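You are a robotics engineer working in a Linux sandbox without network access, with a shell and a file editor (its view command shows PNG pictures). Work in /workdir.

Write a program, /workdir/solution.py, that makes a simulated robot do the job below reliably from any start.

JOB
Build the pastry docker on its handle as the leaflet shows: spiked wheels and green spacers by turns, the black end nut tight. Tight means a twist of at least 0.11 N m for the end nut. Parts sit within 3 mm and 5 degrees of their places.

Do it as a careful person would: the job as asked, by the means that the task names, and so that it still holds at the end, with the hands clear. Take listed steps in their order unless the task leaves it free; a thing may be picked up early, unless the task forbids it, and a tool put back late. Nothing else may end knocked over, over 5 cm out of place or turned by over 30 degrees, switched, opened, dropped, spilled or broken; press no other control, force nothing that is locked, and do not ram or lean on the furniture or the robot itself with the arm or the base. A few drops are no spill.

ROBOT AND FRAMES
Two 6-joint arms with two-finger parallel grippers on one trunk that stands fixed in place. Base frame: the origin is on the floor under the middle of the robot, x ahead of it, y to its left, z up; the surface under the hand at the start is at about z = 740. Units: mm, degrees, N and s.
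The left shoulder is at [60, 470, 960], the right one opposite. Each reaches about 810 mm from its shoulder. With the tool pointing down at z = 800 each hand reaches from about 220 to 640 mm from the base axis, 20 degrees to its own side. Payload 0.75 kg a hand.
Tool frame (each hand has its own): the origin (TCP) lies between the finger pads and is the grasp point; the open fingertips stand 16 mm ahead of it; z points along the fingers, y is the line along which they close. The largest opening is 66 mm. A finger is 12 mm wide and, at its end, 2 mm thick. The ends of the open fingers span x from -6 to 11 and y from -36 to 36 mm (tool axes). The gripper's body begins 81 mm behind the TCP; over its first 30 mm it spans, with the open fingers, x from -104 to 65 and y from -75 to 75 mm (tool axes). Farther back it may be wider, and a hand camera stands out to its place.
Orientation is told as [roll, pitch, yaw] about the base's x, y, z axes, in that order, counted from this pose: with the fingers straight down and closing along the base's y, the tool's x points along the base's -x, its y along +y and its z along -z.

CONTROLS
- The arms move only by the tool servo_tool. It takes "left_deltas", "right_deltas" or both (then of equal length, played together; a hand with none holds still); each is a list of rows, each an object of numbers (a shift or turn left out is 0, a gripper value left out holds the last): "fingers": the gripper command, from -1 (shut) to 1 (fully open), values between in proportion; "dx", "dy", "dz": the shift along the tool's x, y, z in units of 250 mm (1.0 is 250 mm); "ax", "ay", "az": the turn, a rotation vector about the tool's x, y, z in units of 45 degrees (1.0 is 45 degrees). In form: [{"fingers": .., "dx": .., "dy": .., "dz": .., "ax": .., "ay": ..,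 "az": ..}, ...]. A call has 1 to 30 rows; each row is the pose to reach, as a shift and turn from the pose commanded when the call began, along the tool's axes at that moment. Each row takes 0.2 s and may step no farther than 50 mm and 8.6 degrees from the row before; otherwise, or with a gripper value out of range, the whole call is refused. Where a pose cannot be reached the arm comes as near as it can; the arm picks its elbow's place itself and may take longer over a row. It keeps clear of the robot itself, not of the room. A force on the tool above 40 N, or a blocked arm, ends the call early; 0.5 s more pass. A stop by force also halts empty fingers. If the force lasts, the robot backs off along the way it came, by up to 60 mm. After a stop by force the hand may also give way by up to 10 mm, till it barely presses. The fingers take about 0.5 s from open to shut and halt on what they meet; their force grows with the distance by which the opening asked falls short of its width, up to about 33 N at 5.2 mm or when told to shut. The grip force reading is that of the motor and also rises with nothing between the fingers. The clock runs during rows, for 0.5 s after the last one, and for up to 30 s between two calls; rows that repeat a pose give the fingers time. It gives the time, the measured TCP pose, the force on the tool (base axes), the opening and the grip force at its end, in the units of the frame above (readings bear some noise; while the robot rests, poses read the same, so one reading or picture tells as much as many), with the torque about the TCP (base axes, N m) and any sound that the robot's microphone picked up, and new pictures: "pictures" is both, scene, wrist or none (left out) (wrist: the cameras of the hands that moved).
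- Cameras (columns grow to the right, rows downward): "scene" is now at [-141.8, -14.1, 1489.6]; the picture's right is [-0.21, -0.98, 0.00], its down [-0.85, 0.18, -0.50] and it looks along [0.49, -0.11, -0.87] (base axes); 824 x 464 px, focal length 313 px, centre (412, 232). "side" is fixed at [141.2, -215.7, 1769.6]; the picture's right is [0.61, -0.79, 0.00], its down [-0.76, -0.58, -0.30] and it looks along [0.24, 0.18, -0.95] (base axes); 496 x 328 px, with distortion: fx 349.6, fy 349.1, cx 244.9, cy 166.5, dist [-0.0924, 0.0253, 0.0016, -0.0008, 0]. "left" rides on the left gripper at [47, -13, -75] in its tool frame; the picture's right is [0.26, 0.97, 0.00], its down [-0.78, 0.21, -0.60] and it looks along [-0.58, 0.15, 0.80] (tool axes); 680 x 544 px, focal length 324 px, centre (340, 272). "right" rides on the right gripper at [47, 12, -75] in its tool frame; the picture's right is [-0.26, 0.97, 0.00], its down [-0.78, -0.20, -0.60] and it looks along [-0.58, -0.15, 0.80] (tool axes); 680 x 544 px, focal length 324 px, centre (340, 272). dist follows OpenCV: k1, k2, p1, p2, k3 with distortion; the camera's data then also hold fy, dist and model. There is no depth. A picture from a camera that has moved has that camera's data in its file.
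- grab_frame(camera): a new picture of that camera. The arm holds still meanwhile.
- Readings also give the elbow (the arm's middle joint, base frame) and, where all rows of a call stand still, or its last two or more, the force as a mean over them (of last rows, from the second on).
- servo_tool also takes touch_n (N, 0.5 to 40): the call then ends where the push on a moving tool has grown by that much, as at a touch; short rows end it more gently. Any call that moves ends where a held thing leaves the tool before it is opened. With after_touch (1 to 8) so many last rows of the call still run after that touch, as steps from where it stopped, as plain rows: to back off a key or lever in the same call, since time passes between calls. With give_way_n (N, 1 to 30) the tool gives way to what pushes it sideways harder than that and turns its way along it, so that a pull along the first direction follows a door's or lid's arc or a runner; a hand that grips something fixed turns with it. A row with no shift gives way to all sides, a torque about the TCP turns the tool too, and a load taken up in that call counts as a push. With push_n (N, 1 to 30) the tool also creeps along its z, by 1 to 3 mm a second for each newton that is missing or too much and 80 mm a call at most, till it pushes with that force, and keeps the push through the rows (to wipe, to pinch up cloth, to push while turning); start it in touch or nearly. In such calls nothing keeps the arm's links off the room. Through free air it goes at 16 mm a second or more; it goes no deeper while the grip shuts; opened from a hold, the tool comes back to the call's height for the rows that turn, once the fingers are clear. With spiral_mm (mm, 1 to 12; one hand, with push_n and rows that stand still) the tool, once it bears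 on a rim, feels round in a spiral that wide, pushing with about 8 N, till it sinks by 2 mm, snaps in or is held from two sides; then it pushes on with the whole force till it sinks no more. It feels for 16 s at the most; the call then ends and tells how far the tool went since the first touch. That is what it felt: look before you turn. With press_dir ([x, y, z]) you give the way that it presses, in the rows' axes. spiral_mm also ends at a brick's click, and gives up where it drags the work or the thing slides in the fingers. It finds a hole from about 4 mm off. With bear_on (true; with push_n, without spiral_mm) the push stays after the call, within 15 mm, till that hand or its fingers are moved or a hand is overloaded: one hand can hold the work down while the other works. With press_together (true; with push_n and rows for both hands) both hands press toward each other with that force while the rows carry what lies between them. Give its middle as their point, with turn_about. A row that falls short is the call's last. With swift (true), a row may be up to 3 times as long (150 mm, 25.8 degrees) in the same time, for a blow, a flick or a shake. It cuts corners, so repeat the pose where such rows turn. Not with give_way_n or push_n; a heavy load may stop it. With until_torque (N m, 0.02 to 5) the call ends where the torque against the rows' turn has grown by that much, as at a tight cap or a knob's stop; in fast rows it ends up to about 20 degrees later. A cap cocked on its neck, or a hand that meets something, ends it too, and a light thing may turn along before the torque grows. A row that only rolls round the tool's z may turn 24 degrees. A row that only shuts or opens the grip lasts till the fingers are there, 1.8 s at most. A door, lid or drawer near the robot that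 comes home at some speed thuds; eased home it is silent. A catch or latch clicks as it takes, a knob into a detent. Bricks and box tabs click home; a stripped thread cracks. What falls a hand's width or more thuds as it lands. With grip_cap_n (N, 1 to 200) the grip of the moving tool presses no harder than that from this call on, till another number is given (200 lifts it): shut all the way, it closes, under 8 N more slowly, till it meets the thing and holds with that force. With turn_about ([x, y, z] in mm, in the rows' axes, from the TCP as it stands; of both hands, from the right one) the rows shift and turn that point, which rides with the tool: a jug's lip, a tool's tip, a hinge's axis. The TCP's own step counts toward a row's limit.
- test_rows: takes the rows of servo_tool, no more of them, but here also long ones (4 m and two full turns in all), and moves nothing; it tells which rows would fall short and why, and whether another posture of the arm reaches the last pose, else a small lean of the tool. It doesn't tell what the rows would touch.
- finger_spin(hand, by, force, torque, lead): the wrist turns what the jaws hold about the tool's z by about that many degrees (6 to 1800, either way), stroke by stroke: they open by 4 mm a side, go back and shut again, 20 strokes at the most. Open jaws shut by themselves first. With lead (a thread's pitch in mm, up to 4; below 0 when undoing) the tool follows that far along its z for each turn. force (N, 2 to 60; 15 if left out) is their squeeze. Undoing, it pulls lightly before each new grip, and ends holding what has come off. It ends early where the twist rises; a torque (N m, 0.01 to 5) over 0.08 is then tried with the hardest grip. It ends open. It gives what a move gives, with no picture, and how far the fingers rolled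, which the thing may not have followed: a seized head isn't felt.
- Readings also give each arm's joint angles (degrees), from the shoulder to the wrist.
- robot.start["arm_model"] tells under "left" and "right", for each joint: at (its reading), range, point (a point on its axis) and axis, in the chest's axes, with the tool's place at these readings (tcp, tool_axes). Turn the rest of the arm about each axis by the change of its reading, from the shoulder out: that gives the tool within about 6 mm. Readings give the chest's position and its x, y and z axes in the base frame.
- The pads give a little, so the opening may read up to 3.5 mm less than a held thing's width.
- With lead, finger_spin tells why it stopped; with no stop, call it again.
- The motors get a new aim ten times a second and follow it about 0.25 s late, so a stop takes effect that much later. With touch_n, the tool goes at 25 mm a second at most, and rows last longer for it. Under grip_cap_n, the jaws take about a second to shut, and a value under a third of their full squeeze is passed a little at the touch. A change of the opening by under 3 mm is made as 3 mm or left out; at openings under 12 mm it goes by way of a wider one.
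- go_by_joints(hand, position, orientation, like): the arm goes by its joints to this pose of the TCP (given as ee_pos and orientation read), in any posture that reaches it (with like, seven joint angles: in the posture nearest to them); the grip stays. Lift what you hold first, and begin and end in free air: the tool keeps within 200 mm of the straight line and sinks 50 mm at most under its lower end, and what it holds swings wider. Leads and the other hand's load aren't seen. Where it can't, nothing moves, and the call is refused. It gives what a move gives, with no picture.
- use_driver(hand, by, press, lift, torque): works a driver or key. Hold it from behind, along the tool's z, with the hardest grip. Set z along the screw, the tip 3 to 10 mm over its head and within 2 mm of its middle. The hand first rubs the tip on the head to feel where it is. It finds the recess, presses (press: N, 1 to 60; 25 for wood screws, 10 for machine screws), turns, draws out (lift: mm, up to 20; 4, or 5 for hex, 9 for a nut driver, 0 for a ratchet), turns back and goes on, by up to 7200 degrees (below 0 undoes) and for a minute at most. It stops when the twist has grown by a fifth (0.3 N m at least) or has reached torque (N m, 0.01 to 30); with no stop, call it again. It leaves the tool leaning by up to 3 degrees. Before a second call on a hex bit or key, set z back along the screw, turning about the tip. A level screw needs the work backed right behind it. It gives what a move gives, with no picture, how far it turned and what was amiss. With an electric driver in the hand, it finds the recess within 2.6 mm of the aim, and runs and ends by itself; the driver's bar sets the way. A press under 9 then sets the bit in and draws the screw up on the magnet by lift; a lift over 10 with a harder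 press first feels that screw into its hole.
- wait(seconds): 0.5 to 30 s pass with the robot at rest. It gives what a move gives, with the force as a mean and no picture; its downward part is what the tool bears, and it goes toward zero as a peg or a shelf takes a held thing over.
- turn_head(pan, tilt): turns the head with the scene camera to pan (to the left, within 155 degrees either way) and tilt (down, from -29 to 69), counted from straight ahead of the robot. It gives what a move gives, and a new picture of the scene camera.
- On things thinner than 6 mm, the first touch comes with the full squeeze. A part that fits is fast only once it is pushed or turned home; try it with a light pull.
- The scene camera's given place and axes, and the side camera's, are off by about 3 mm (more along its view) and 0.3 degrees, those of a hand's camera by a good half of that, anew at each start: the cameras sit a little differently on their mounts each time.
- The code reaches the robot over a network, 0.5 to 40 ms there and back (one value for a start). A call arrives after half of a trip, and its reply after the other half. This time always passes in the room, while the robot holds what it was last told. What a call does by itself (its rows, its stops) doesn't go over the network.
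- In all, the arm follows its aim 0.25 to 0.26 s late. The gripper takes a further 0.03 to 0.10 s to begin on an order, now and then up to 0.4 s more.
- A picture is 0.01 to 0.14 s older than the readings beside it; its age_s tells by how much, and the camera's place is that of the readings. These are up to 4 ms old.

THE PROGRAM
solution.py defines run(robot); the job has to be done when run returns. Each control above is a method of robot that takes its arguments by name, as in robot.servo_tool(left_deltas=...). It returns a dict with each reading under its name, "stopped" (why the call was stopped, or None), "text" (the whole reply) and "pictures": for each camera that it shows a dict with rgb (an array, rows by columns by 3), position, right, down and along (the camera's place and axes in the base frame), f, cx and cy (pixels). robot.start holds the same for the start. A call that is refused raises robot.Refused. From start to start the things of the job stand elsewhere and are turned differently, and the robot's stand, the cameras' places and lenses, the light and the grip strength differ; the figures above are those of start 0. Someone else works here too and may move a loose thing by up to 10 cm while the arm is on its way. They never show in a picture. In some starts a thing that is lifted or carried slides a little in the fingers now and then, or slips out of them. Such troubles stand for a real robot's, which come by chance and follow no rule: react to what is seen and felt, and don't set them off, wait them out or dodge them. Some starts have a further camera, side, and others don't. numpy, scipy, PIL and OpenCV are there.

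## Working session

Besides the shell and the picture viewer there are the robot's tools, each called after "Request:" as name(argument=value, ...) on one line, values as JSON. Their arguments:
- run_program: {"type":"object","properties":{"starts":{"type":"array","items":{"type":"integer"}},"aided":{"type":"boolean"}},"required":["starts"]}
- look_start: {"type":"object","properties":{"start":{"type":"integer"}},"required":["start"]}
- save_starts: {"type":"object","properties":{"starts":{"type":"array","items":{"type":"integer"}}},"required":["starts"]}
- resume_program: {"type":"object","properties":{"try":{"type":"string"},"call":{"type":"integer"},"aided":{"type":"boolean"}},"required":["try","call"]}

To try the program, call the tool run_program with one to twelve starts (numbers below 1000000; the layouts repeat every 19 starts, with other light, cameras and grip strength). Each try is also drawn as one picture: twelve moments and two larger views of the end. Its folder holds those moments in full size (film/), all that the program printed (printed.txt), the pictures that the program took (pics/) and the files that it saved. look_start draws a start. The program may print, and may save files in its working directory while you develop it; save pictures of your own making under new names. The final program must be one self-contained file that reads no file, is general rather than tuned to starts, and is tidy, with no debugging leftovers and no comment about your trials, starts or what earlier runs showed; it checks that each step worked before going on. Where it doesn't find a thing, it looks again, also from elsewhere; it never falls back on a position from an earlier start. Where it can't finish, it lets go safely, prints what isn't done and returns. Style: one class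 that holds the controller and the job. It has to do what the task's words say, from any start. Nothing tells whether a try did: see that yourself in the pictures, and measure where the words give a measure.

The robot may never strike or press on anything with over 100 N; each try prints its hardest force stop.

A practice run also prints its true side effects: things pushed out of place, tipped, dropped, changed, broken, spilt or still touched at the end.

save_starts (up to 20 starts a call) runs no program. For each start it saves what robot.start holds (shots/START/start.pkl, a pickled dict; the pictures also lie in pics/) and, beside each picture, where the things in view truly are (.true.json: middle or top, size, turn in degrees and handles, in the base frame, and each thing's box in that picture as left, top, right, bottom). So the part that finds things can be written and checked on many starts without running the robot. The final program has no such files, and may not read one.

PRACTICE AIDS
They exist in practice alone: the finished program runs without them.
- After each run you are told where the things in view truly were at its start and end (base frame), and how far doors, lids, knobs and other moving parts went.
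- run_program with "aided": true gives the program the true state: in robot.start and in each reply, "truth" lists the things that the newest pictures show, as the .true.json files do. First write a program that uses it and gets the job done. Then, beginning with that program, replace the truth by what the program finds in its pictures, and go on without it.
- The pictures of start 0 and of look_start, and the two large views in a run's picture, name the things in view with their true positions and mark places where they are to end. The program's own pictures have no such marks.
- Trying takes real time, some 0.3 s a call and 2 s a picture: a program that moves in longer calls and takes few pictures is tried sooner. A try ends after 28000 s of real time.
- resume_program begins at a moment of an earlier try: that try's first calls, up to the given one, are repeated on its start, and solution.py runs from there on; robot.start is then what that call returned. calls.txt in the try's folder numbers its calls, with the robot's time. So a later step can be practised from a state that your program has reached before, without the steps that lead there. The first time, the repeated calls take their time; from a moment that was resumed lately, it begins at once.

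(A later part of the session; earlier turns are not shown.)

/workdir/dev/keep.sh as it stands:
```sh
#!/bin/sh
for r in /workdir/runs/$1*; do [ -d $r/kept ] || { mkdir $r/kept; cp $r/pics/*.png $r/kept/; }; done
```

Request:
run_program(starts=[69,88,107,60,61,62,63,64,65,66,85,81], aided=true)

```text
start 69: the program ran to its end; ended at 525 s after 370 calls; force stops 0; side effects: none; picture: runs/029_start69/film.png
truly, at the start (base frame, mm): spiked wheel middle [222.0, 10.0, 745.0], turned -118.0 degrees; green spacer middle [207.0, -103.0, 745.0], turned 167.0 degrees; spiked wheel middle [228.0, 158.0, 745.0], turned -34.0 degrees; green spacer middle [295.0, -184.0, 745.0], turned -124.0 degrees; spiked wheel middle [329.0, 18.0, 745.0], turned -55.0 degrees; green spacer middle [311.0, -247.0, 745.0], turned -3.0 degrees; spiked wheel middle [443.0, 202.0, 745.0], turned -150.0 degrees; green spacer middle [391.0, -208.0, 745.0], turned -98.0 degrees; spiked wheel middle [440.0, 47.0, 745.0], turned 108.0 degrees; end nut middle [450.0, -193.0, 748.0], turned -99.0 degrees; docker handle middle [358.0, -89.0, 812.0], turned -96.0 degrees; docker leaflet middle [656.0, -35.0, 873.0], turned -89.0 degrees; screw spindle middle [401.0, 379.0, 774.0], turned -96.0 degrees; large thumb nut middle [279.0, 361.0, 748.0], turned -96.0 degrees; spindle block middle [401.0, 379.0, 757.0], turned -96.0 degrees; large thumb nut middle [285.0, 421.0, 748.0], turned -96.0 degrees
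truly, at the end (base frame, mm): spiked wheel middle [274.0, -79.0, 858.0], turned -126.0 degrees; green spacer middle [274.0, -79.0, 848.0], turned 158.0 degrees; spiked wheel middle [273.0, -79.0, 838.0], turned -36.0 degrees; green spacer middle [274.0, -80.0, 789.0], turned -113.0 degrees; spiked wheel middle [273.0, -80.0, 779.0], turned -38.0 degrees; green spacer middle [273.0, -80.0, 809.0], turned 6.0 degrees; spiked wheel middle [274.0, -80.0, 818.0], turned -156.0 degrees; green spacer middle [274.0, -80.0, 828.0], turned -90.0 degrees; spiked wheel middle [273.0, -80.0, 799.0], turned 115.0 degrees; end nut middle [274.0, -79.0, 874.0], turned -12.0 degrees; large thumb nut middle [279.0, 361.0, 748.0], turned -96.0 degrees; screw spindle middle [401.0, 379.0, 774.0], turned -96.0 degrees; large thumb nut middle [285.0, 421.0, 748.0], turned -96.0 degrees; spindle block middle [401.0, 379.0, 757.0], turned -96.0 degrees; wooden tin lid middle [253.0, -502.0, 760.0], turned -96.0 degrees; docker handle middle [357.0, -89.0, 812.0], turned -96.0 degrees
The docker is built; its nut bore a twist of 0.17 N m.

start 88: the program ran to its end; ended at 542 s after 374 calls; force stops 0; side effects: none; picture: runs/029_start88/film.png
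truly, at the start (base frame, mm): spiked wheel middle [222.0, 10.0, 745.0], turned -118.0 degrees; green spacer middle [207.0, -103.0, 745.0], turned 167.0 degrees; spiked wheel middle [228.0, 158.0, 745.0], turned -34.0 degrees; green spacer middle [295.0, -184.0, 745.0], turned -124.0 degrees; spiked wheel middle [329.0, 18.0, 745.0], turned -55.0 degrees; green spacer middle [311.0, -247.0, 745.0], turned -3.0 degrees; spiked wheel middle [443.0, 202.0, 745.0], turned -150.0 degrees; green spacer middle [391.0, -208.0, 745.0], turned -98.0 degrees; spiked wheel middle [440.0, 47.0, 745.0], turned 108.0 degrees; end nut middle [450.0, -193.0, 748.0], turned -99.0 degrees; docker handle middle [358.0, -89.0, 812.0], turned -96.0 degrees; screw spindle middle [401.0, 379.0, 774.0], turned -96.0 degrees; docker leaflet middle [656.0, -35.0, 873.0], turned -89.0 degrees; large thumb nut middle [279.0, 361.0, 748.0], turned -96.0 degrees; spindle block middle [401.0, 379.0, 757.0], turned -96.0 degrees; large thumb nut middle [285.0, 421.0, 748.0], turned -96.0 degrees
truly, at the end (base frame, mm): spiked wheel middle [273.0, -82.0, 858.0], turned -95.0 degrees; green spacer middle [273.0, -82.0, 848.0], turned 168.0 degrees; spiked wheel middle [273.0, -82.0, 838.0], turned -37.0 degrees; green spacer middle [273.0, -81.0, 789.0], turned -124.0 degrees; spiked wheel middle [273.0, -81.0, 779.0], turned -35.0 degrees; green spacer middle [273.0, -82.0, 828.0], turned 6.0 degrees; spiked wheel middle [273.0, -81.0, 818.0], turned -128.0 degrees; green spacer middle [273.0, -81.0, 809.0], turned -92.0 degrees; spiked wheel middle [273.0, -81.0, 799.0], turned 114.0 degrees; end nut middle [273.0, -82.0, 874.0], turned -11.0 degrees; large thumb nut middle [279.0, 361.0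, 748.0], turned -96.0 degrees; screw spindle middle [401.0, 379.0, 774.0], turned -96.0 degrees; large thumb nut middle [285.0, 421.0, 748.0], turned -96.0 degrees; spindle block middle [401.0, 379.0, 757.0], turned -96.0 degrees; wooden tin lid middle [253.0, -502.0, 760.0], turned -96.0 degrees; docker handle middle [357.0, -89.0, 812.0], turned -95.0 degrees
The docker is built; its nut bore a twist of 0.27 N m.

start 107: the program ran to its end; ended at 550 s after 387 calls; force stops 0; side effects: none; picture: runs/029_start107/film.png
truly, at the start (base frame, mm): spiked wheel middle [222.0, 10.0, 745.0], turned -118.0 degrees; green spacer middle [207.0, -103.0, 745.0], turned 167.0 degrees; spiked wheel middle [228.0, 158.0, 745.0], turned -34.0 degrees; green spacer middle [295.0, -184.0, 745.0], turned -124.0 degrees; spiked wheel middle [329.0, 18.0, 745.0], turned -55.0 degrees; green spacer middle [311.0, -247.0, 745.0], turned -3.0 degrees; spiked wheel middle [443.0, 202.0, 745.0], turned -150.0 degrees; green spacer middle [391.0, -208.0, 745.0], turned -98.0 degrees; spiked wheel middle [440.0, 47.0, 745.0], turned 108.0 degrees; end nut middle [450.0, -193.0, 748.0], turned -99.0 degrees; screw spindle middle [401.0, 379.0, 774.0], turned -96.0 degrees; docker handle middle [358.0, -89.0, 812.0], turned -96.0 degrees; spindle block middle [401.0, 379.0, 757.0], turned -96.0 degrees; large thumb nut middle [279.0, 361.0, 748.0], turned -96.0 degrees; large thumb nut middle [285.0, 421.0, 748.0], turned -96.0 degrees; press stand middle [379.0, 562.0, 820.0], turned -96.0 degrees
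truly, at the end (base frame, mm): spiked wheel middle [274.0, -79.0, 858.0], turned -95.0 degrees; green spacer middle [274.0, -80.0, 848.0], turned 169.0 degrees; spiked wheel middle [274.0, -80.0, 838.0], turned -36.0 degrees; green spacer middle [274.0, -81.0, 789.0], turned -108.0 degrees; spiked wheel middle [274.0, -81.0, 779.0], turned -37.0 degrees; green spacer middle [274.0, -80.0, 809.0], turned 5.0 degrees; spiked wheel middle [274.0, -80.0, 818.0], turned -127.0 degrees; green spacer middle [274.0, -80.0, 828.0], turned -88.0 degrees; spiked wheel middle [274.0, -80.0, 799.0], turned 112.0 degrees; end nut middle [274.0, -79.0, 874.0], turned -6.0 degrees; large thumb nut middle [279.0, 361.0, 748.0], turned -96.0 degrees; screw spindle middle [401.0, 379.0, 774.0], turned -96.0 degrees; large thumb nut middle [285.0, 421.0, 748.0], turned -96.0 degrees; spindle block middle [401.0, 379.0, 757.0], turned -96.0 degrees; wooden tin lid middle [253.0, -502.0, 760.0], turned -96.0 degrees; docker handle middle [358.0, -89.0, 812.0], turned -96.0 degrees
The docker is built; its nut bore a twist of 0.19 N m.

start 60: the program ran to its end; ended at 500 s after 365 calls; force stops 0; side effects: none; picture: runs/029_start60/film.png
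truly, at the start (base frame, mm): spiked wheel middle [270.0, 73.0, 745.0], turned 0.0 degrees; green spacer middle [331.0, -183.0, 745.0], turned 131.0 degrees; spiked wheel middle [422.0, 190.0, 745.0], turned 22.0 degrees; green spacer middle [394.0, -234.0, 745.0], turned -159.0 degrees; spiked wheel middle [409.0, 11.0, 745.0], turned -179.0 degrees; green spacer middle [288.0, -154.0, 745.0], turned -2.0 degrees; spiked wheel middle [425.0, 97.0, 745.0], turned 58.0 degrees; green spacer middle [258.0, -189.0, 745.0], turned -173.0 degrees; spiked wheel middle [496.0, -31.0, 745.0], turned -97.0 degrees; end nut middle [484.0, -207.0, 748.0], turned -54.0 degrees; screw spindle middle [468.0, 365.0, 774.0], turned -97.0 degrees; docker handle middle [417.0, -102.0, 812.0], turned -97.0 degrees; large thumb nut middle [345.0, 349.0, 748.0], turned -97.0 degrees; spindle block middle [468.0, 365.0, 757.0], turned -97.0 degrees; large thumb nut middle [352.0, 409.0, 748.0], turned -97.0 degrees; press stand middle [449.0, 549.0, 820.0], turned -97.0 degrees
truly, at the end (base frame, mm): spiked wheel middle [333.0, -91.0, 779.0], turned 23.0 degrees; green spacer middle [333.0, -90.0, 848.0], turned -177.0 degrees; spiked wheel middle [333.0, -90.0, 838.0], turned 23.0 degrees; green spacer middle [333.0, -91.0, 809.0], turned -151.0 degrees; spiked wheel middle [333.0, -91.0, 799.0], turned -67.0 degrees; green spacer middle [333.0, -91.0, 789.0], turned -12.0 degrees; spiked wheel middle [333.0, -91.0, 818.0], turned 52.0 degrees; spiked wheel middle [333.0, -90.0, 858.0], turned -37.0 degrees; end nut middle [334.0, -90.0, 874.0], turned 116.0 degrees; large thumb nut middle [345.0, 349.0, 748.0], turned -97.0 degrees; large thumb nut middle [352.0, 409.0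, 748.0], turned -97.0 degrees; screw spindle middle [468.0, 365.0, 774.0], turned -97.0 degrees; wooden tin lid middle [305.0, -513.0, 760.0], turned -97.0 degrees; spindle block middle [468.0, 365.0, 757.0], turned -97.0 degrees; press bridge middle [313.0, 544.0, 749.0], turned -97.0 degrees; docker handle middle [417.0, -102.0, 812.0], turned -97.0 degrees
Setback: the wheel and the axle's tip cannot be made out.
The docker is built; its nut bore a twist of 0.22 N m.

start 61: the program ran to its end; ended at 416 s after 300 calls; force stops 0; side effects: none; picture: runs/029_start61/film.png
truly, at the start (base frame, mm): spiked wheel middle [260.0, -52.0, 745.0], turned -60.0 degrees; green spacer middle [286.0, -164.0, 745.0], turned -74.0 degrees; spiked wheel middle [254.0, 50.0, 745.0], turned -56.0 degrees; green spacer middle [307.0, -213.0, 745.0], turned 52.0 degrees; spiked wheel middle [376.0, -19.0, 745.0], turned -58.0 degrees; green spacer middle [526.0, -216.0, 745.0], turned -173.0 degrees; spiked wheel middle [429.0, 156.0, 745.0], turned 26.0 degrees; green spacer middle [332.0, -322.0, 745.0], turned -125.0 degrees; spiked wheel middle [531.0, -21.0, 745.0], turned -111.0 degrees; end nut middle [434.0, -236.0, 748.0], turned 179.0 degrees; docker handle middle [447.0, -134.0, 812.0], turned -84.0 degrees; large thumb nut middle [274.0, 289.0, 748.0], turned -84.0 degrees; screw spindle middle [390.0, 332.0, 774.0], turned -84.0 degrees; large thumb nut middle [267.0, 349.0, 748.0], turned -84.0 degrees; spindle block middle [390.0, 332.0, 757.0], turned -84.0 degrees; docker leaflet middle [709.0, -12.0, 873.0], turned -75.0 degrees
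truly, at the end (base frame, mm): spiked wheel middle [362.0, -143.0, 818.0], turned -56.0 degrees; spiked wheel middle [362.0, -143.0, 799.0], turned -24.0 degrees; spiked wheel middle [362.0, -143.0, 779.0], turned -22.0 degrees; green spacer middle [362.0, -142.0, 848.0], turned -89.0 degrees; spiked wheel middle [362.0, -142.0, 838.0], turned 37.0 degrees; spiked wheel middle [362.0, -141.0, 858.0], turned -84.0 degrees; end nut middle [362.0, -142.0, 874.0], turned 72.0 degrees; screw spindle middle [390.0, 332.0, 774.0], turned -84.0 degrees; large thumb nut middle [267.0, 349.0, 748.0], turned -84.0 degrees; large thumb nut middle [274.0, 289.0, 748.0], turned -84.0 degrees; spindle block middle [390.0, 332.0, 757.0], turned -84.0 degrees; press bridge middle [198.0, 472.0, 749.0], turned -84.0 degrees; press stand middle [330.0, 507.0, 820.0], turned -84.0 degrees; docker handle middle [446.0, -134.0, 812.0], turned -84.0 degrees; wooden tin lid middle [431.0, -560.0, 760.0], turned -84.0 degrees; brass sieve cup middle [213.0, 644.0, 751.0], turned -84.0 degrees
The docker is built; its nut bore a twist of 0.22 N m.

start 62: the program ran to its end; ended at 413 s after 307 calls; force stops 0; side effects: none; picture: runs/029_start62/film.png
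truly, at the start (base frame, mm): spiked wheel middle [229.0, -117.0, 745.0], turned -114.0 degrees; green spacer middle [377.0, -257.0, 745.0], turned 26.0 degrees; spiked wheel middle [246.0, -36.0, 745.0], turned -90.0 degrees; green spacer middle [253.0, -282.0, 745.0], turned -72.0 degrees; spiked wheel middle [343.0, -65.0, 745.0], turned -50.0 degrees; green spacer middle [403.0, -370.0, 745.0], turned 0.0 degrees; spiked wheel middle [411.0, 97.0, 745.0], turned -18.0 degrees; green spacer middle [282.0, -336.0, 745.0], turned -74.0 degrees; spiked wheel middle [451.0, -16.0, 745.0], turned -73.0 degrees; end nut middle [439.0, -326.0, 748.0], turned -140.0 degrees; docker handle middle [375.0, -171.0, 812.0], turned -96.0 degrees; large thumb nut middle [295.0, 280.0, 748.0], turned -96.0 degrees; screw spindle middle [418.0, 297.0, 774.0], turned -96.0 degrees; docker leaflet middle [622.0, -179.0, 873.0], turned -93.0 degrees; spindle block middle [418.0, 297.0, 757.0], turned -96.0 degrees; large thumb nut middle [301.0, 339.0, 748.0], turned -96.0 degrees
truly, at the end (base frame, mm): spiked wheel middle [290.0, -162.0, 779.0], turned 85.0 degrees; green spacer middle [290.0, -162.0, 848.0], turned -13.0 degrees; spiked wheel middle [290.0, -162.0, 818.0], turned -66.0 degrees; spiked wheel middle [290.0, -162.0, 799.0], turned -36.0 degrees; green spacer middle [289.0, -162.0, 828.0], turned -20.0 degrees; spiked wheel middle [290.0, -162.0, 838.0], turned -4.0 degrees; spiked wheel middle [290.0, -163.0, 858.0], turned -68.0 degrees; end nut middle [290.0, -162.0, 874.0], turned -57.0 degrees; large thumb nut middle [301.0, 339.0, 748.0], turned -96.0 degrees; large thumb nut middle [295.0, 280.0, 748.0], turned -96.0 degrees; screw spindle middle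 [418.0, 297.0, 774.0], turned -96.0 degrees; docker handle middle [373.0, -171.0, 812.0], turned -96.0 degrees; spindle block middle [418.0, 297.0, 757.0], turned -96.0 degrees; press bridge middle [259.0, 474.0, 749.0], turned -96.0 degrees; press stand middle [396.0, 481.0, 820.0], turned -96.0 degrees; wooden tin lid middle [269.0, -583.0, 760.0], turned -96.0 degrees
The docker is built; its nut bore a twist of 0.18 N m.

start 63: the program ran to its end; ended at 483 s after 362 calls; force stops 0; side effects: none; picture: runs/029_start63/film.png
truly, at the start (base frame, mm): spiked wheel middle [329.0, -115.0, 745.0], turned -74.0 degrees; green spacer middle [302.0, -181.0, 745.0], turned 69.0 degrees; spiked wheel middle [370.0, 48.0, 745.0], turned -71.0 degrees; green spacer middle [523.0, -337.0, 745.0], turned -115.0 degrees; spiked wheel middle [459.0, 1.0, 745.0], turned 25.0 degrees; green spacer middle [411.0, -190.0, 745.0], turned 92.0 degrees; spiked wheel middle [532.0, 99.0, 745.0], turned 8.0 degrees; green spacer middle [368.0, -206.0, 745.0], turned 139.0 degrees; spiked wheel middle [548.0, -19.0, 745.0], turned -161.0 degrees; end nut middle [596.0, -317.0, 748.0], turned -117.0 degrees; large thumb nut middle [374.0, 323.0, 748.0], turned -89.0 degrees; screw spindle middle [493.0, 355.0, 774.0], turned -89.0 degrees; large thumb nut middle [373.0, 383.0, 748.0], turned -89.0 degrees; docker handle middle [504.0, -115.0, 812.0], turned -89.0 degrees; spindle block middle [493.0, 355.0, 757.0], turned -89.0 degrees
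truly, at the end (base frame, mm): spiked wheel middle [418.0, -116.0, 779.0], turned -34.0 degrees; green spacer middle [418.0, -115.0, 848.0], turned 74.0 degrees; spiked wheel middle [419.0, -116.0, 799.0], turned -64.0 degrees; green spacer middle [418.0, -116.0, 828.0], turned -105.0 degrees; spiked wheel middle [418.0, -116.0, 838.0], turned 22.0 degrees; green spacer middle [418.0, -116.0, 789.0], turned 56.0 degrees; spiked wheel middle [418.0, -116.0, 819.0], turned 21.0 degrees; green spacer middle [418.0, -116.0, 809.0], turned 146.0 degrees; spiked wheel middle [418.0, -115.0, 858.0], turned -129.0 degrees; end nut middle [419.0, -115.0, 874.0], turned -115.0 degrees; large thumb nut middle [374.0, 323.0, 748.0], turned -89.0 degrees; large thumb nut middle [373.0, 383.0, 748.0], turned -89.0 degrees; screw spindle middle [493.0, 355.0, 774.0], turned -89.0 degrees; press bridge middle [316.0, 512.0, 749.0], turned -89.0 degrees; spindle block middle [493.0, 355.0, 757.0], turned -89.0 degrees; press stand middle [451.0, 534.0, 820.0], turned -89.0 degrees
The docker is built; its nut bore a twist of 0.23 N m.

start 64: the program ran to its end; ended at 482 s after 360 calls; force stops 0; side effects: none; picture: runs/029_start64/film.png
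truly, at the start (base frame, mm): spiked wheel middle [339.0, -58.0, 745.0], turned -63.0 degrees; green spacer middle [488.0, -271.0, 745.0], turned 137.0 degrees; spiked wheel middle [308.0, 54.0, 745.0], turned -63.0 degrees; green spacer middle [469.0, -223.0, 745.0], turned -18.0 degrees; spiked wheel middle [433.0, -50.0, 745.0], turned -92.0 degrees; green spacer middle [311.0, -242.0, 745.0], turned 118.0 degrees; spiked wheel middle [394.0, 124.0, 745.0], turned 84.0 degrees; green spacer middle [501.0, -330.0, 745.0], turned 149.0 degrees; spiked wheel middle [544.0, 25.0, 745.0], turned -42.0 degrees; end nut middle [556.0, -204.0, 748.0], turned 82.0 degrees; docker handle middle [496.0, -150.0, 812.0], turned -91.0 degrees; large thumb nut middle [381.0, 293.0, 748.0], turned -91.0 degrees; screw spindle middle [502.0, 320.0, 774.0], turned -91.0 degrees; large thumb nut middle [383.0, 353.0, 748.0], turned -91.0 degrees; spindle block middle [502.0, 320.0, 757.0], turned -91.0 degrees
truly, at the end (base frame, mm): spiked wheel middle [412.0, -148.0, 799.0], turned -64.0 degrees; spiked wheel middle [412.0, -148.0, 818.0], turned -34.0 degrees; spiked wheel middle [412.0, -148.0, 779.0], turned -92.0 degrees; green spacer middle [412.0, -148.0, 848.0], turned 139.0 degrees; spiked wheel middle [412.0, -148.0, 838.0], turned 89.0 degrees; green spacer middle [412.0, -148.0, 828.0], turned 168.0 degrees; spiked wheel middle [412.0, -148.0, 858.0], turned -32.0 degrees; end nut middle [412.0, -148.0, 874.0], turned -78.0 degrees; large thumb nut middle [383.0, 353.0, 748.0], turned -91.0 degrees; large thumb nut middle [381.0, 293.0, 748.0], turned -91.0 degrees; press bridge middle [330.0, 484.0, 749.0], turned -91.0 degrees; screw spindle middle [502.0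, 320.0, 774.0], turned -91.0 degrees; spindle block middle [502.0, 320.0, 757.0], turned -91.0 degrees; press stand middle [466.0, 501.0, 820.0], turned -91.0 degrees; docker handle middle [496.0, -150.0, 812.0], turned -91.0 degrees; wooden tin lid middle [424.0, -569.0, 760.0], turned -91.0 degrees
Setback: the wheel is not where it was seen.
The docker is built; its nut bore a twist of 0.20 N m.

start 65: the program ran to its end; ended at 485 s after 371 calls; force stops 0; side effects: none; picture: runs/029_start65/film.png
truly, at the start (base frame, mm): spiked wheel middle [273.0, -23.0, 745.0], turned -127.0 degrees; green spacer middle [284.0, -213.0, 745.0], turned 36.0 degrees; spiked wheel middle [321.0, 116.0, 745.0], turned -66.0 degrees; green spacer middle [218.0, -242.0, 745.0], turned -149.0 degrees; spiked wheel middle [403.0, -28.0, 745.0], turned -155.0 degrees; green spacer middle [410.0, -214.0, 745.0], turned 145.0 degrees; spiked wheel middle [445.0, 96.0, 745.0], turned -104.0 degrees; green spacer middle [508.0, -284.0, 745.0], turned -135.0 degrees; spiked wheel middle [521.0, 14.0, 745.0], turned -95.0 degrees; end nut middle [490.0, -228.0, 748.0], turned 23.0 degrees; docker handle middle [439.0, -136.0, 812.0], turned -96.0 degrees; large thumb nut middle [361.0, 314.0, 748.0], turned -96.0 degrees; screw spindle middle [483.0, 331.0, 774.0], turned -96.0 degrees; large thumb nut middle [367.0, 374.0, 748.0], turned -96.0 degrees; spindle block middle [483.0, 331.0, 757.0], turned -96.0 degrees; press bridge middle [326.0, 509.0, 749.0], turned -96.0 degrees
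truly, at the end (base frame, mm): spiked wheel middle [354.0, -128.0, 799.0], turned -126.0 degrees; green spacer middle [353.0, -128.0, 828.0], turned 46.0 degrees; spiked wheel middle [354.0, -128.0, 838.0], turned -67.0 degrees; green spacer middle [354.0, -128.0, 848.0], turned -142.0 degrees; spiked wheel middle [353.0, -127.0, 779.0], turned -156.0 degrees; green spacer middle [353.0, -127.0, 789.0], turned 110.0 degrees; spiked wheel middle [354.0, -127.0, 818.0], turned -97.0 degrees; green spacer middle [354.0, -128.0, 809.0], turned 99.0 degrees; spiked wheel middle [354.0, -128.0, 858.0], turned -97.0 degrees; end nut middle [354.0, -127.0, 874.0], turned 172.0 degrees; large thumb nut middle [361.0, 314.0, 748.0], turned -96.0 degrees; large thumb nut middle [367.0, 374.0, 748.0], turned -96.0 degrees; screw spindle middle [483.0, 331.0, 774.0], turned -96.0 degrees; press bridge middle [326.0, 509.0, 749.0], turned -96.0 degrees; spindle block middle [483.0, 331.0, 757.0], turned -96.0 degrees; wooden tin lid middle [332.0, -549.0, 760.0], turned -96.0 degrees
The docker is built; its nut bore a twist of 0.17 N m.

start 66: the program ran to its end; ended at 457 s after 333 calls; force stops 0; side effects: none; picture: runs/029_start66/film.png
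truly, at the start (base frame, mm): spiked wheel middle [229.0, -44.0, 745.0], turned 56.0 degrees; green spacer middle [251.0, -297.0, 745.0], turned -85.0 degrees; spiked wheel middle [428.0, 113.0, 745.0], turned 1.0 degrees; green spacer middle [204.0, -384.0, 745.0], turned -166.0 degrees; spiked wheel middle [329.0, -94.0, 745.0], turned 138.0 degrees; green spacer middle [324.0, -266.0, 745.0], turned 45.0 degrees; spiked wheel middle [443.0, 23.0, 745.0], turned 22.0 degrees; green spacer middle [454.0, -248.0, 745.0], turned 113.0 degrees; spiked wheel middle [466.0, -73.0, 745.0], turned 72.0 degrees; end nut middle [405.0, -413.0, 748.0], turned -159.0 degrees; docker handle middle [417.0, -187.0, 812.0], turned -90.0 degrees; docker leaflet middle [702.0, -184.0, 873.0], turned -96.0 degrees; large thumb nut middle [293.0, 252.0, 748.0], turned -90.0 degrees; screw spindle middle [413.0, 283.0, 774.0], turned -90.0 degrees; large thumb nut middle [293.0, 312.0, 748.0], turned -90.0 degrees; spindle block middle [413.0, 283.0, 757.0], turned -90.0 degrees
truly, at the end (base frame, mm): spiked wheel middle [332.0, -185.0, 858.0], turned -114.0 degrees; green spacer middle [332.0, -186.0, 809.0], turned -54.0 degrees; spiked wheel middle [332.0, -186.0, 818.0], turned 30.0 degrees; green spacer middle [332.0, -185.0, 848.0], turned -145.0 degrees; spiked wheel middle [332.0, -187.0, 779.0], turned 145.0 degrees; green spacer middle [332.0, -187.0, 789.0], turned 27.0 degrees; spiked wheel middle [332.0, -186.0, 838.0], turned 31.0 degrees; green spacer middle [332.0, -186.0, 828.0], turned 38.0 degrees; spiked wheel middle [332.0, -186.0, 799.0], turned 59.0 degrees; end nut middle [333.0, -185.0, 874.0], turned 39.0 degrees; large thumb nut middle [293.0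, 312.0, 748.0], turned -90.0 degrees; screw spindle middle [413.0, 283.0, 774.0], turned -90.0 degrees; large thumb nut middle [293.0, 252.0, 748.0], turned -90.0 degrees; press bridge middle [237.0, 442.0, 749.0], turned -90.0 degrees; press stand middle [372.0, 463.0, 820.0], turned -90.0 degrees; spindle block middle [413.0, 283.0, 757.0], turned -90.0 degrees
The docker is built; its nut bore a twist of 0.23 N m.

start 85: the program ran to its end; ended at 445 s after 327 calls; force stops 0; side effects: none; picture: runs/029_start85/film.png
truly, at the start (base frame, mm): spiked wheel middle [229.0, -44.0, 745.0], turned 56.0 degrees; green spacer middle [251.0, -297.0, 745.0], turned -85.0 degrees; spiked wheel middle [428.0, 113.0, 745.0], turned 1.0 degrees; green spacer middle [204.0, -384.0, 745.0], turned -166.0 degrees; spiked wheel middle [329.0, -94.0, 745.0], turned 138.0 degrees; green spacer middle [324.0, -266.0, 745.0], turned 45.0 degrees; spiked wheel middle [443.0, 23.0, 745.0], turned 22.0 degrees; green spacer middle [454.0, -248.0, 745.0], turned 113.0 degrees; spiked wheel middle [466.0, -73.0, 745.0], turned 72.0 degrees; end nut middle [405.0, -413.0, 748.0], turned -159.0 degrees; docker handle middle [417.0, -187.0, 812.0], turned -90.0 degrees; large thumb nut middle [293.0, 252.0, 748.0], turned -90.0 degrees; screw spindle middle [413.0, 283.0, 774.0], turned -90.0 degrees; spindle block middle [413.0, 283.0, 757.0], turned -90.0 degrees; large thumb nut middle [293.0, 312.0, 748.0], turned -90.0 degrees; docker leaflet middle [702.0, -184.0, 873.0], turned -96.0 degrees
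truly, at the end (base frame, mm): spiked wheel middle [332.0, -190.0, 858.0], turned -125.0 degrees; spiked wheel middle [332.0, -189.0, 818.0], turned -2.0 degrees; green spacer middle [332.0, -190.0, 848.0], turned -155.0 degrees; spiked wheel middle [331.0, -188.0, 779.0], turned 150.0 degrees; green spacer middle [332.0, -188.0, 789.0], turned 30.0 degrees; spiked wheel middle [332.0, -189.0, 838.0], turned 27.0 degrees; green spacer middle [332.0, -189.0, 828.0], turned 35.0 degrees; spiked wheel middle [332.0, -189.0, 799.0], turned 60.0 degrees; end nut middle [332.0, -190.0, 874.0], turned 49.0 degrees; large thumb nut middle [293.0, 312.0, 748.0], turned -90.0 degrees; screw spindle middle [413.0, 283.0, 774.0], turned -90.0 degrees; large thumb nut middle [293.0, 252.0, 748.0], turned -90.0 degrees; press bridge middle [237.0, 442.0, 749.0], turned -90.0 degrees; press stand middle [372.0, 463.0, 820.0], turned -90.0 degrees; spindle block middle [413.0, 283.0, 757.0], turned -90.0 degrees; docker handle middle [416.0, -188.0, 812.0], turned -89.0 degrees
The docker is built; its nut bore a twist of 0.31 N m.

start 81: the program ran to its end; ended at 439 s after 321 calls; force stops 0; side effects: none; picture: runs/029_start81/film.png
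truly, at the start (base frame, mm): spiked wheel middle [229.0, -117.0, 745.0], turned -114.0 degrees; green spacer middle [377.0, -257.0, 745.0], turned 26.0 degrees; spiked wheel middle [246.0, -36.0, 745.0], turned -90.0 degrees; green spacer middle [253.0, -282.0, 745.0], turned -72.0 degrees; spiked wheel middle [343.0, -65.0, 745.0], turned -50.0 degrees; green spacer middle [403.0, -370.0, 745.0], turned 0.0 degrees; spiked wheel middle [411.0, 97.0, 745.0], turned -18.0 degrees; green spacer middle [282.0, -336.0, 745.0], turned -74.0 degrees; spiked wheel middle [451.0, -16.0, 745.0], turned -73.0 degrees; end nut middle [439.0, -326.0, 748.0], turned -140.0 degrees; docker handle middle [375.0, -171.0, 812.0], turned -96.0 degrees; large thumb nut middle [295.0, 280.0, 748.0], turned -96.0 degrees; screw spindle middle [418.0, 297.0, 774.0], turned -96.0 degrees; spindle block middle [418.0, 297.0, 757.0], turned -96.0 degrees; large thumb nut middle [301.0, 339.0, 748.0], turned -96.0 degrees; docker leaflet middle [622.0, -179.0, 873.0], turned -93.0 degrees
truly, at the end (base frame, mm): spiked wheel middle [290.0, -162.0, 779.0], turned 83.0 degrees; green spacer middle [290.0, -160.0, 848.0], turned -17.0 degrees; spiked wheel middle [290.0, -161.0, 818.0], turned -67.0 degrees; green spacer middle [290.0, -161.0, 809.0], turned -51.0 degrees; spiked wheel middle [290.0, -161.0, 799.0], turned -37.0 degrees; green spacer middle [290.0, -161.0, 828.0], turned 35.0 degrees; spiked wheel middle [290.0, -161.0, 838.0], turned -8.0 degrees; green spacer middle [290.0, -161.0, 789.0], turned -62.0 degrees; spiked wheel middle [290.0, -160.0, 858.0], turned -67.0 degrees; end nut middle [291.0, -160.0, 874.0], turned -153.0 degrees; large thumb nut middle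 [301.0, 339.0, 748.0], turned -96.0 degrees; large thumb nut middle [295.0, 280.0, 748.0], turned -96.0 degrees; screw spindle middle [418.0, 297.0, 774.0], turned -96.0 degrees; docker handle middle [374.0, -170.0, 812.0], turned -96.0 degrees; spindle block middle [418.0, 297.0, 757.0], turned -96.0 degrees; press bridge middle [259.0, 474.0, 749.0], turned -96.0 degrees
The docker is built; its nut bore a twist of 0.21 N m.
```

```bash
cd /workdir && dev/keep.sh 029; grep -B14 -A3 "^Setback" runs/029_start60/log.txt | grep -v "  move" | cut -c1-220; for s in 69 65 85; do echo == $s; sed -n '/START_NUT/,$p' runs/029_start$s/log.txt | grep "roll\|try_twist\|gap" | cut -c1-230; done
```

```text
[92 t=118]   fingers right 0 -> 51.2 32.7 F [ 6.  11.3 10.1] 
[94 t=119]   held True 0.89 [ 2.6 -0.2 17.4] change [ 0.1 -0.2  0.4  0.2 -0.7 -0.4] opening 51.2
[94 t=119] picked right yaw 12 pitch 0 cost -18
[94 t=119] THREAD
[96 t=122]   held True 0.88 [ 2.8 -0.2 17.1] change [ 0.1  0.1 -0.3  0.1  0.2  0. ] opening 51.2
[96 t=122]   tip [0.4 1.6 0. ] False [50. 38.] [([418.0, -102.0, 812.0], 1)]
[98 t=123]   held True 0.89 [ 2.7 -0.2 17.2] change [-0.1 -0.   0.1  0.  -0.1  0. ] opening 51.2
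[98 t=123]   tip [1.4 1.8 0. ] False [53. 41.] [([418.0, -102.0, 812.0], 1)]
[100 t=125]   held True 0.89 [ 2.9 -0.2 17. ] change [ 0.1  0.  -0.2 -0.1  0.1 -0.1] opening 51.2
[100 t=125]   tip [0.6 2.6 0. ] False [49. 42.] [([418.0, -102.0, 812.0], 1)]
Setback: the wheel and the axle's tip cannot be made out.
[100 t=125] RECOVER
[101 t=126] SET_DOWN
== 69
[297 t=397]   roll -162.0 23  j6 -161.3 tool [272.8 -85.3 896. ] Fz 1.3 Tz 0.0 open 23.8 29.1  [([274.0, -87.0, 888.0], -11.0, 1), ([358.0, -90.0, 812.0], -95.0, 1)]
[304 t=411]   roll 162.0 11 {'until_torque': 0.1} j6 161.6 tool [273.  -79.5 886.9] Fz 1.2 Tz 0.03 open 23.5 29.3  [([274.0, -82.0, 879.0], 30.0, 0), ([358.0, -90.0, 812.0], -96.0, 0)]
[305 t=411]   gap 34.43 [([274.0, -82.0, 879.0], 30.0, 0), ([358.0, -90.0, 812.0], -96.0, 0)]
[310 t=414]   gap 34.33 [([273.0, -81.0, 880.0], 30.0, 0), ([357.0, -89.0, 813.0], -96.0, 0)]
[313 t=420]   roll -162.0 23  j6 -161.7 tool [271.9 -78.4 886.9] Fz -1.0 Tz 0.01 open 42.5 0.0  [([273.0, -81.0, 879.0], 30.0, 0), ([357.0, -89.0, 812.0], -96.0, 0)]
[320 t=432]   roll 162.0 11 {'until_torque': 0.1} j6 161.4 tool [273.1 -78.6 882.2] Fz 0.8 Tz 0.02 open 23.1 29.2  [([274.0, -80.0, 878.0], 67.0, 0), ([358.0, -89.0, 812.0], -96.0, 0)]
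[322 t=437]   roll -162.0 23  j6 -161.3 tool [273.  -78.1 882.4] Fz 1.5 Tz -0.03 open 42.2 0.0  [([274.0, -80.0, 878.0], 66.0, 0), ([358.0, -89.0, 812.0], -96.0, 0)]
[325 t=448]   roll 162.0 11 {'until_torque': 0.1} j6 161.4 tool [273.1 -78.3 881.7] Fz 1.4 Tz 0.04 open 23.7 29.2  [([274.0, -80.0, 877.0], 102.0, 0), ([358.0, -89.0, 812.0], -96.0, 0)]
[327 t=452]   roll -162.0 23  j6 -161.2 tool [273.2 -78.5 881.8] Fz -1.0 Tz -0.02 open 41.6 0.0  [([274.0, -80.0, 877.0], 102.0, 0), ([358.0, -89.0, 812.0], -96.0, 0)]
[330 t=461]   roll 162.0 11 {'until_torque': 0.1} j6 161.4 tool [272.7 -78.5 881.8] Fz 0.0 Tz 0.04 open 23.9 29.2  [([274.0, -80.0, 877.0], 139.0, 0), ([357.0, -89.0, 812.0], -96.0, 0)]
[332 t=465]   roll -162.0 23  j6 -160.9 tool [273.2 -78.4 882.1] Fz -0.4 Tz 0.01 open 41.9 0.1  [([274.0, -80.0, 876.0], 139.0, 0), ([357.0, -89.0, 812.0], -96.0, 0)]
[337 t=468]   roll -158.1 3  j6 -158.7 tool [272.3 -78.7 882.2] Fz 0.5 Tz 0.03 open 23.8 28.5  [([273.0, -80.0, 876.0], 136.0, 0), ([357.0, -89.0, 812.0], -96.0, 0)]
[338 t=469]   roll -155.1 3  j6 -155.6 tool [272.3 -78.7 882.2] Fz -1.2 Tz 0.05 open 23.8 28.7  [([273.0, -80.0, 876.0], 133.0, 0), ([357.0, -89.0, 812.0], -96.0, 0)]
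[338 t=469] try_twist -> -0.010000000000000002
[339 t=476]   roll 162.0 11 {'until_torque': 0.1} j6 161.5 tool [272.  -79.4 881.8] Fz -0.3 Tz 0.02 open 23.7 29.2  [([273.0, -81.0, 875.0], 177.0, 0), ([357.0, -89.0, 812.0], -96.0, 0)]
[341 t=480]   roll -162.0 23  j6 -161.4 tool [271.5 -80.3 881.8] Fz -3.4 Tz -0.03 open 41.7 0.1  [([273.0, -81.0, 875.0], 177.0, 0), ([357.0, -89.0, 812.0], -96.0, 0)]
[345 t=483]   roll -158.3 3  j6 -158.7 tool [273.1 -77.2 881.9] Fz 0.5 Tz 0.03 open 23.1 29.0  [([273.0, -80.0, 875.0], 174.0, 0), ([357.0, -89.0, 812.0], -96.0, 1)]
[346 t=484]   roll -155.3 3  j6 -155.8 tool [273.1 -77.2 881.9] Fz 0.5 Tz 0.0 open 23.1 29.1  [([273.0, -80.0, 875.0], 171.0, 0), ([357.0, -89.0, 812.0], -96.0, 1)]
[346 t=484] try_twist -> -0.03
[347 t=492]   roll 162.0 11 {'until_torque': 0.1} j6 161.6 tool [273.1 -77.  881.9] Fz 0.1 Tz -0.01 open 23.1 29.3  [([274.0, -80.0, 875.0], -146.0, 1), ([357.0, -89.0, 812.0], -96.0, 1)]
[349 t=497]   roll -162.0 23  j6 -161.4 tool [273.2 -77.1 881.5] Fz 1.6 Tz -0.02 open 42.2 0.0  [([274.0, -80.0, 874.0], -146.0, 0), ([357.0, -89.0, 812.0], -96.0, 0)]
[353 t=499]   roll -158.2 3  j6 -158.5 tool [272.7 -77.7 882.1] Fz 0.0 Tz 0.1 open 23.7 28.9  [([274.0, -79.0, 874.0], -149.0, 1), ([357.0, -89.0, 812.0], -96.0, 1)]
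[354 t=500]   roll -155.2 3  j6 -155.7 tool [272.1 -78.5 882.1] Fz 0.0 Tz 0.05 open 23.7 29.2  [([273.0, -80.0, 874.0], -152.0, 0), ([357.0, -89.0, 812.0], -96.0, 0)]
[354 t=500] try_twist -> 0.030000000000000002
[355 t=505]   roll 162.0 11 {'until_torque': 0.1} j6 59.1 tool [272.2 -79.7 882.2] Fz 0.3 Tz -0.21 open 23.5 28.9 True [([274.0, -81.0, 875.0], -10.0, 0), ([357.0, -89.0, 812.0], -95.0, 0)]
[357 t=509]   roll -162.0 23  j6 -162.4 tool [272.3 -79.8 882.2] Fz 1.4 Tz 0.02 open 41.5 0.1  [([274.0, -81.0, 874.0], -10.0, 0), ([357.0, -89.0, 812.0], -96.0, 0)]
[361 t=511]   roll -159.4 3  j6 -161.1 tool [272.3 -78.3 881.9] Fz 2.3 Tz 0.22 open 23.8 29.1  [([273.0, -80.0, 874.0], -11.0, 1), ([357.0, -89.0, 812.0], -96.0, 1)]
[362 t=512]   roll -156.4 3  j6 -157.8 tool [272.5 -78.  881.9] Fz -0.1 Tz 0.16 open 23.7 28.9  [([274.0, -79.0, 874.0], -11.0, 1), ([357.0, -89.0, 812.0], -96.0, 1)]
[363 t=513]   roll -153.4 3  j6 -154.9 tool [272.4 -77.9 881.9] Fz 1.2 Tz 0.19 open 23.5 29.4  [([274.0, -79.0, 874.0], -11.0, 1), ([357.0, -89.0, 812.0], -96.0, 1)]
[364 t=514]   roll -150.4 3  j6 -152.3 tool [272.3 -77.7 882.2] Fz 2.0 Tz 0.25 open 23.4 29.2  [([274.0, -79.0, 874.0], -12.0, 1), ([357.0, -89.0, 812.0], -96.0, 1)]
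[364 t=514] try_twist -> 0.17
== 65
[296 t=354]   roll -162.0 23  j6 -161.2 tool [ 354.  -129.6  896. ] Fz 2.2 Tz -0.05 open 23.8 32.6  [([353.0, -130.0, 888.0], 172.0, 0), ([437.0, -137.0, 812.0], -95.0, 1)]
[307 t=372]   roll 162.0 11 {'until_torque': 0.1} j6 161.9 tool [ 355.4 -127.1  887.6] Fz 0.2 Tz 0.0 open 23.8 32.8  [([354.0, -128.0, 879.0], -152.0, 0), ([438.0, -137.0, 812.0], -96.0, 0)]
[308 t=372]   gap 34.96 [([354.0, -128.0, 879.0], -152.0, 0), ([438.0, -137.0, 812.0], -96.0, 0)]
[312 t=375]   gap 34.82 [([355.0, -127.0, 882.0], -152.0, 0), ([439.0, -136.0, 815.0], -96.0, 0)]
[315 t=380]   roll -162.0 23  j6 -161.2 tool [ 357.  -126.3  890. ] Fz 0.9 Tz 0.04 open 41.7 0.0  [([354.0, -128.0, 879.0], -152.0, 0), ([438.0, -137.0, 812.0], -96.0, 0)]
[320 t=395]   roll 162.0 11 {'until_torque': 0.1} j6 161.5 tool [ 354.7 -127.6  882.1] Fz 2.1 Tz 0.06 open 23.8 33.0  [([354.0, -128.0, 878.0], -115.0, 0), ([438.0, -137.0, 812.0], -96.0, 0)]
[322 t=399]   roll -162.0 23  j6 -161.2 tool [ 353.8 -128.2  880.6] Fz 0.9 Tz 0.03 open 41.7 0.0  [([354.0, -128.0, 878.0], -115.0, 0), ([438.0, -137.0, 812.0], -96.0, 0)]
[326 t=411]   roll 162.0 11 {'until_torque': 0.1} j6 161.4 tool [ 354.7 -127.3  882.9] Fz 0.4 Tz -0.02 open 23.4 33.0  [([354.0, -129.0, 878.0], -76.0, 0), ([437.0, -137.0, 812.0], -96.0, 0)]
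[328 t=416]   roll -162.0 23  j6 -161.6 tool [ 355.  -127.7  882.9] Fz -3.6 Tz 0.04 open 42.5 0.1  [([354.0, -129.0, 877.0], -77.0, 1), ([437.0, -137.0, 812.0], -96.0, 1)]
[331 t=424]   roll 162.0 11 {'until_torque': 0.1} j6 161.4 tool [ 354.9 -127.7  882.9] Fz -0.3 Tz 0.07 open 23.0 33.4  [([354.0, -129.0, 877.0], -40.0, 1), ([437.0, -137.0, 812.0], -96.0, 1)]
[333 t=428]   roll -162.0 23  j6 -161.4 tool [ 355.2 -128.2  883.3] Fz -0.6 Tz 0.03 open 42.1 0.0  [([354.0, -129.0, 876.0], -40.0, 0), ([438.0, -137.0, 812.0], -96.0, 0)]
[336 t=430]   roll -159.0 3  j6 -159.6 tool [ 355.4 -127.9  883.3] Fz 0.4 Tz 0.04 open 23.4 33.1  [([354.0, -129.0, 876.0], -43.0, 0), ([438.0, -137.0, 812.0], -96.0, 0)]
[337 t=431]   roll -156.0 3  j6 -156.6 tool [ 355.5 -127.9  883.3] Fz 0.3 Tz 0.08 open 23.4 33.3  [([354.0, -129.0, 876.0], -46.0, 0), ([438.0, -137.0, 812.0], -96.0, 0)]
[337 t=431] try_twist -> -0.019999999999999997
[338 t=438]   roll 162.0 11 {'until_torque': 0.1} j6 161.5 tool [ 355.2 -128.   883.3] Fz -0.5 Tz 0.03 open 23.4 32.7  [([354.0, -129.0, 876.0], -4.0, 0), ([438.0, -137.0, 813.0], -96.0, 1)]
[340 t=442]   roll -162.0 23  j6 -161.7 tool [ 355.3 -127.5  883.2] Fz -2.3 Tz -0.03 open 42.5 0.1  [([354.0, -130.0, 875.0], -4.0, 1), ([438.0, -137.0, 812.0], -95.0, 1)]
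[348 t=448]   roll -159.0 3  j6 -159.4 tool [ 355.3 -129.5  883.1] Fz -0.9 Tz 0.03 open 23.8 32.9  [([354.0, -130.0, 875.0], -6.0, 1), ([438.0, -137.0, 812.0], -95.0, 1)]
[349 t=448]   roll -156.0 3  j6 -156.3 tool [ 355.3 -129.5  883. ] Fz 0.1 Tz 0.05 open 23.8 33.0  [([354.0, -130.0, 875.0], -9.0, 1), ([438.0, -137.0, 812.0], -95.0, 1)]
[349 t=448] try_twist -> -0.015
[350 t=455]   roll 162.0 11 {'until_torque': 0.1} j6 161.3 tool [ 354.9 -129.8  882.8] Fz -0.3 Tz 0.08 open 23.8 33.1  [([354.0, -131.0, 875.0], 32.0, 1), ([438.0, -137.0, 812.0], -95.0, 1)]
[352 t=459]   roll -162.0 23  j6 -161.2 tool [ 355.5 -131.1  882.6] Fz -2.6 Tz -0.02 open 41.7 0.1  [([354.0, -130.0, 874.0], 32.0, 1), ([438.0, -137.0, 812.0], -95.0, 1)]
[357 t=463]   roll -158.2 3  j6 -158.3 tool [ 354.7 -129.1  882. ] Fz 0.7 Tz 0.0 open 23.8 32.9  [([354.0, -129.0, 874.0], 29.0, 1), ([438.0, -137.0, 812.0], -96.0, 1)]
[358 t=464]   roll -155.2 3  j6 -155.5 tool [ 354.7 -129.1  882. ] Fz 0.6 Tz 0.01 open 23.8 32.5  [([354.0, -129.0, 874.0], 26.0, 1), ([438.0, -137.0, 812.0], -96.0, 1)]
[358 t=464] try_twist -> -0.06
[359 t=468]   roll 162.0 11 {'until_torque': 0.1} j6 55.6 tool [ 354.7 -127.5  881.4] Fz -0.4 Tz -0.27 open 23.8 33.2 True [([354.0, -128.0, 874.0], 177.0, 0), ([437.0, -136.0, 812.0], -96.0, 0)]
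[361 t=472]   roll -162.0 23  j6 -162.7 tool [ 354.2 -128.1  881.3] Fz 0.2 Tz 0.0 open 41.7 0.0  [([354.0, -128.0, 874.0], 177.0, 0), ([437.0, -136.0, 812.0], -96.0, 0)]
[364 t=474]   roll -159.0 3  j6 -161.5 tool [ 354.1 -127.9  881.3] Fz 1.9 Tz 0.23 open 23.8 33.3  [([354.0, -128.0, 874.0], 175.0, 0), ([437.0, -137.0, 812.0], -96.0, 0)]
[365 t=474]   roll -156.0 3  j6 -158.8 tool [ 354.4 -127.2  881.3] Fz 0.4 Tz 0.25 open 23.8 33.0  [([354.0, -127.0, 874.0], 172.0, 0), ([437.0, -136.0, 812.0], -96.0, 0)]
[365 t=474] try_twist -> 0.17
== 85
[255 t=321]   roll -162.0 23  j6 -161.3 tool [ 334.4 -194.1  896.2] Fz 0.8 Tz -0.01 open 23.8 21.0  [([334.0, -191.0, 887.0], 48.0, 1), ([416.0, -188.0, 812.0], -90.0, 0)]
[272 t=340]   roll 162.0 11 {'until_torque': 0.1} j6 161.6 tool [ 332.  -190.3  887.6] Fz 1.3 Tz 0.04 open 23.8 21.0  [([332.0, -188.0, 879.0], 84.0, 0), ([416.0, -188.0, 812.0], -90.0, 0)]
[273 t=340]   gap 34.11 [([332.0, -188.0, 879.0], 84.0, 0), ([416.0, -188.0, 812.0], -90.0, 0)]
[276 t=341]   gap 34.48 [([332.0, -187.0, 882.0], 84.0, 0), ([416.0, -188.0, 815.0], -90.0, 0)]
[279 t=347]   roll -162.0 23  j6 -161.3 tool [ 332.3 -190.2  887.9] Fz 0.3 Tz -0.04 open 41.7 0.0  [([332.0, -187.0, 879.0], 84.0, 0), ([416.0, -187.0, 812.0], -90.0, 0)]
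[284 t=359]   roll 162.0 11 {'until_torque': 0.1} j6 161.5 tool [ 331.7 -189.6  881.9] Fz 0.5 Tz 0.04 open 23.8 21.2  [([332.0, -186.0, 878.0], 121.0, 0), ([416.0, -187.0, 812.0], -90.0, 0)]
[286 t=363]   roll -162.0 23  j6 -161.3 tool [ 331.8 -189.1  881.9] Fz 2.5 Tz -0.02 open 41.7 0.1  [([332.0, -186.0, 878.0], 121.0, 0), ([416.0, -187.0, 812.0], -90.0, 0)]
[289 t=374]   roll 162.0 11 {'until_torque': 0.1} j6 161.4 tool [ 332.3 -189.4  881.7] Fz -0.3 Tz -0.03 open 24.2 20.8  [([332.0, -187.0, 878.0], 158.0, 0), ([416.0, -187.0, 812.0], -90.0, 0)]
[291 t=378]   roll -162.0 23  j6 -161.2 tool [ 332.1 -189.   881.7] Fz 1.6 Tz -0.03 open 42.1 0.2  [([332.0, -187.0, 877.0], 157.0, 0), ([416.0, -187.0, 812.0], -90.0, 0)]
[294 t=388]   roll 162.0 11 {'until_torque': 0.1} j6 161.6 tool [ 332.1 -189.4  881.4] Fz -0.9 Tz 0.02 open 23.8 21.2  [([332.0, -187.0, 877.0], -165.0, 0), ([416.0, -187.0, 812.0], -90.0, 0)]
[296 t=392]   roll -162.0 23  j6 -161.1 tool [ 331.9 -189.1  881.4] Fz 2.3 Tz -0.03 open 41.7 0.0  [([332.0, -187.0, 876.0], -165.0, 0), ([416.0, -187.0, 812.0], -90.0, 0)]
[299 t=394]   roll -159.0 3  j6 -159.4 tool [ 332.  -189.2  881.4] Fz 1.0 Tz 0.03 open 23.4 20.6  [([332.0, -187.0, 876.0], -167.0, 0), ([416.0, -187.0, 812.0], -90.0, 0)]
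[300 t=395]   roll -156.0 3  j6 -156.4 tool [ 332.  -189.2  881.4] Fz -0.6 Tz 0.04 open 23.4 20.8  [([332.0, -187.0, 876.0], -171.0, 0), ([416.0, -187.0, 812.0], -90.0, 0)]
[300 t=395] try_twist -> 0.009999999999999998
[301 t=401]   roll 162.0 11 {'until_torque': 0.1} j6 161.2 tool [ 332.2 -189.4  881.4] Fz 1.1 Tz 0.04 open 23.4 21.3  [([332.0, -187.0, 876.0], -128.0, 0), ([416.0, -187.0, 812.0], -90.0, 0)]
[303 t=406]   roll -162.0 23  j6 -161.2 tool [ 332.2 -189.4  881.4] Fz 0.6 Tz 0.0 open 42.5 0.0  [([332.0, -187.0, 875.0], -129.0, 0), ([416.0, -187.0, 812.0], -90.0, 0)]
[306 t=408]   roll -159.0 3  j6 -159.5 tool [ 332.1 -189.5  881.4] Fz -0.5 Tz 0.04 open 23.8 21.1  [([332.0, -187.0, 875.0], -131.0, 0), ([416.0, -187.0, 812.0], -90.0, 0)]
[307 t=409]   roll -156.0 3  j6 -156.5 tool [ 332.1 -189.5  881.3] Fz 0.0 Tz 0.11 open 23.8 21.1  [([332.0, -187.0, 875.0], -134.0, 0), ([416.0, -187.0, 812.0], -90.0, 0)]
[307 t=409] try_twist -> 0.010000000000000002
[308 t=415]   roll 162.0 11 {'until_torque': 0.1} j6 161.4 tool [ 332.1 -189.6  881.2] Fz -0.4 Tz 0.0 open 23.8 20.7  [([332.0, -187.0, 875.0], -92.0, 0), ([416.0, -187.0, 812.0], -90.0, 0)]
[310 t=419]   roll -162.0 23  j6 -161.3 tool [ 331.9 -189.3  881.3] Fz 1.4 Tz -0.05 open 41.7 0.1  [([332.0, -187.0, 874.0], -93.0, 0), ([416.0, -187.0, 812.0], -90.0, 0)]
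[313 t=422]   roll -159.0 3  j6 -159.4 tool [ 332.  -189.4  881.2] Fz -0.1 Tz 0.05 open 24.2 20.9  [([332.0, -187.0, 874.0], -95.0, 0), ([416.0, -187.0, 812.0], -90.0, 0)]
[314 t=423]   roll -156.0 3  j6 -156.4 tool [ 332.  -189.4  881.2] Fz 1.0 Tz 0.04 open 24.2 20.5  [([332.0, -187.0, 874.0], -98.0, 0), ([416.0, -187.0, 812.0], -90.0, 0)]
[314 t=423] try_twist -> 0.02
[315 t=428]   roll 162.0 11 {'until_torque': 0.1} j6 72.9 tool [ 331.9 -189.5  881.3] Fz 0.0 Tz -0.24 open 23.4 20.2 True [([332.0, -187.0, 874.0], 49.0, 0), ([416.0, -187.0, 812.0], -90.0, 0)]
[317 t=432]   roll -162.0 23  j6 -162.5 tool [ 332.6 -189.3  881.4] Fz -1.2 Tz 0.01 open 42.5 0.1  [([332.0, -186.0, 874.0], 49.0, 1), ([416.0, -187.0, 812.0], -90.0, 1)]
[320 t=434]   roll -159.0 3  j6 -162.0 tool [ 332.2 -189.1  881.6] Fz 0.3 Tz 0.4 open 23.4 21.3  [([332.0, -186.0, 874.0], 47.0, 1), ([416.0, -187.0, 812.0], -90.0, 0)]
[321 t=434]   roll -156.0 3  j6 -158.9 tool [ 332.3 -189.2  881.6] Fz 0.2 Tz 0.33 open 23.8 21.0  [([331.0, -187.0, 874.0], 47.0, 0), ([415.0, -187.0, 812.0], -90.0, 0)]
[321 t=434] try_twist -> 0.31
```

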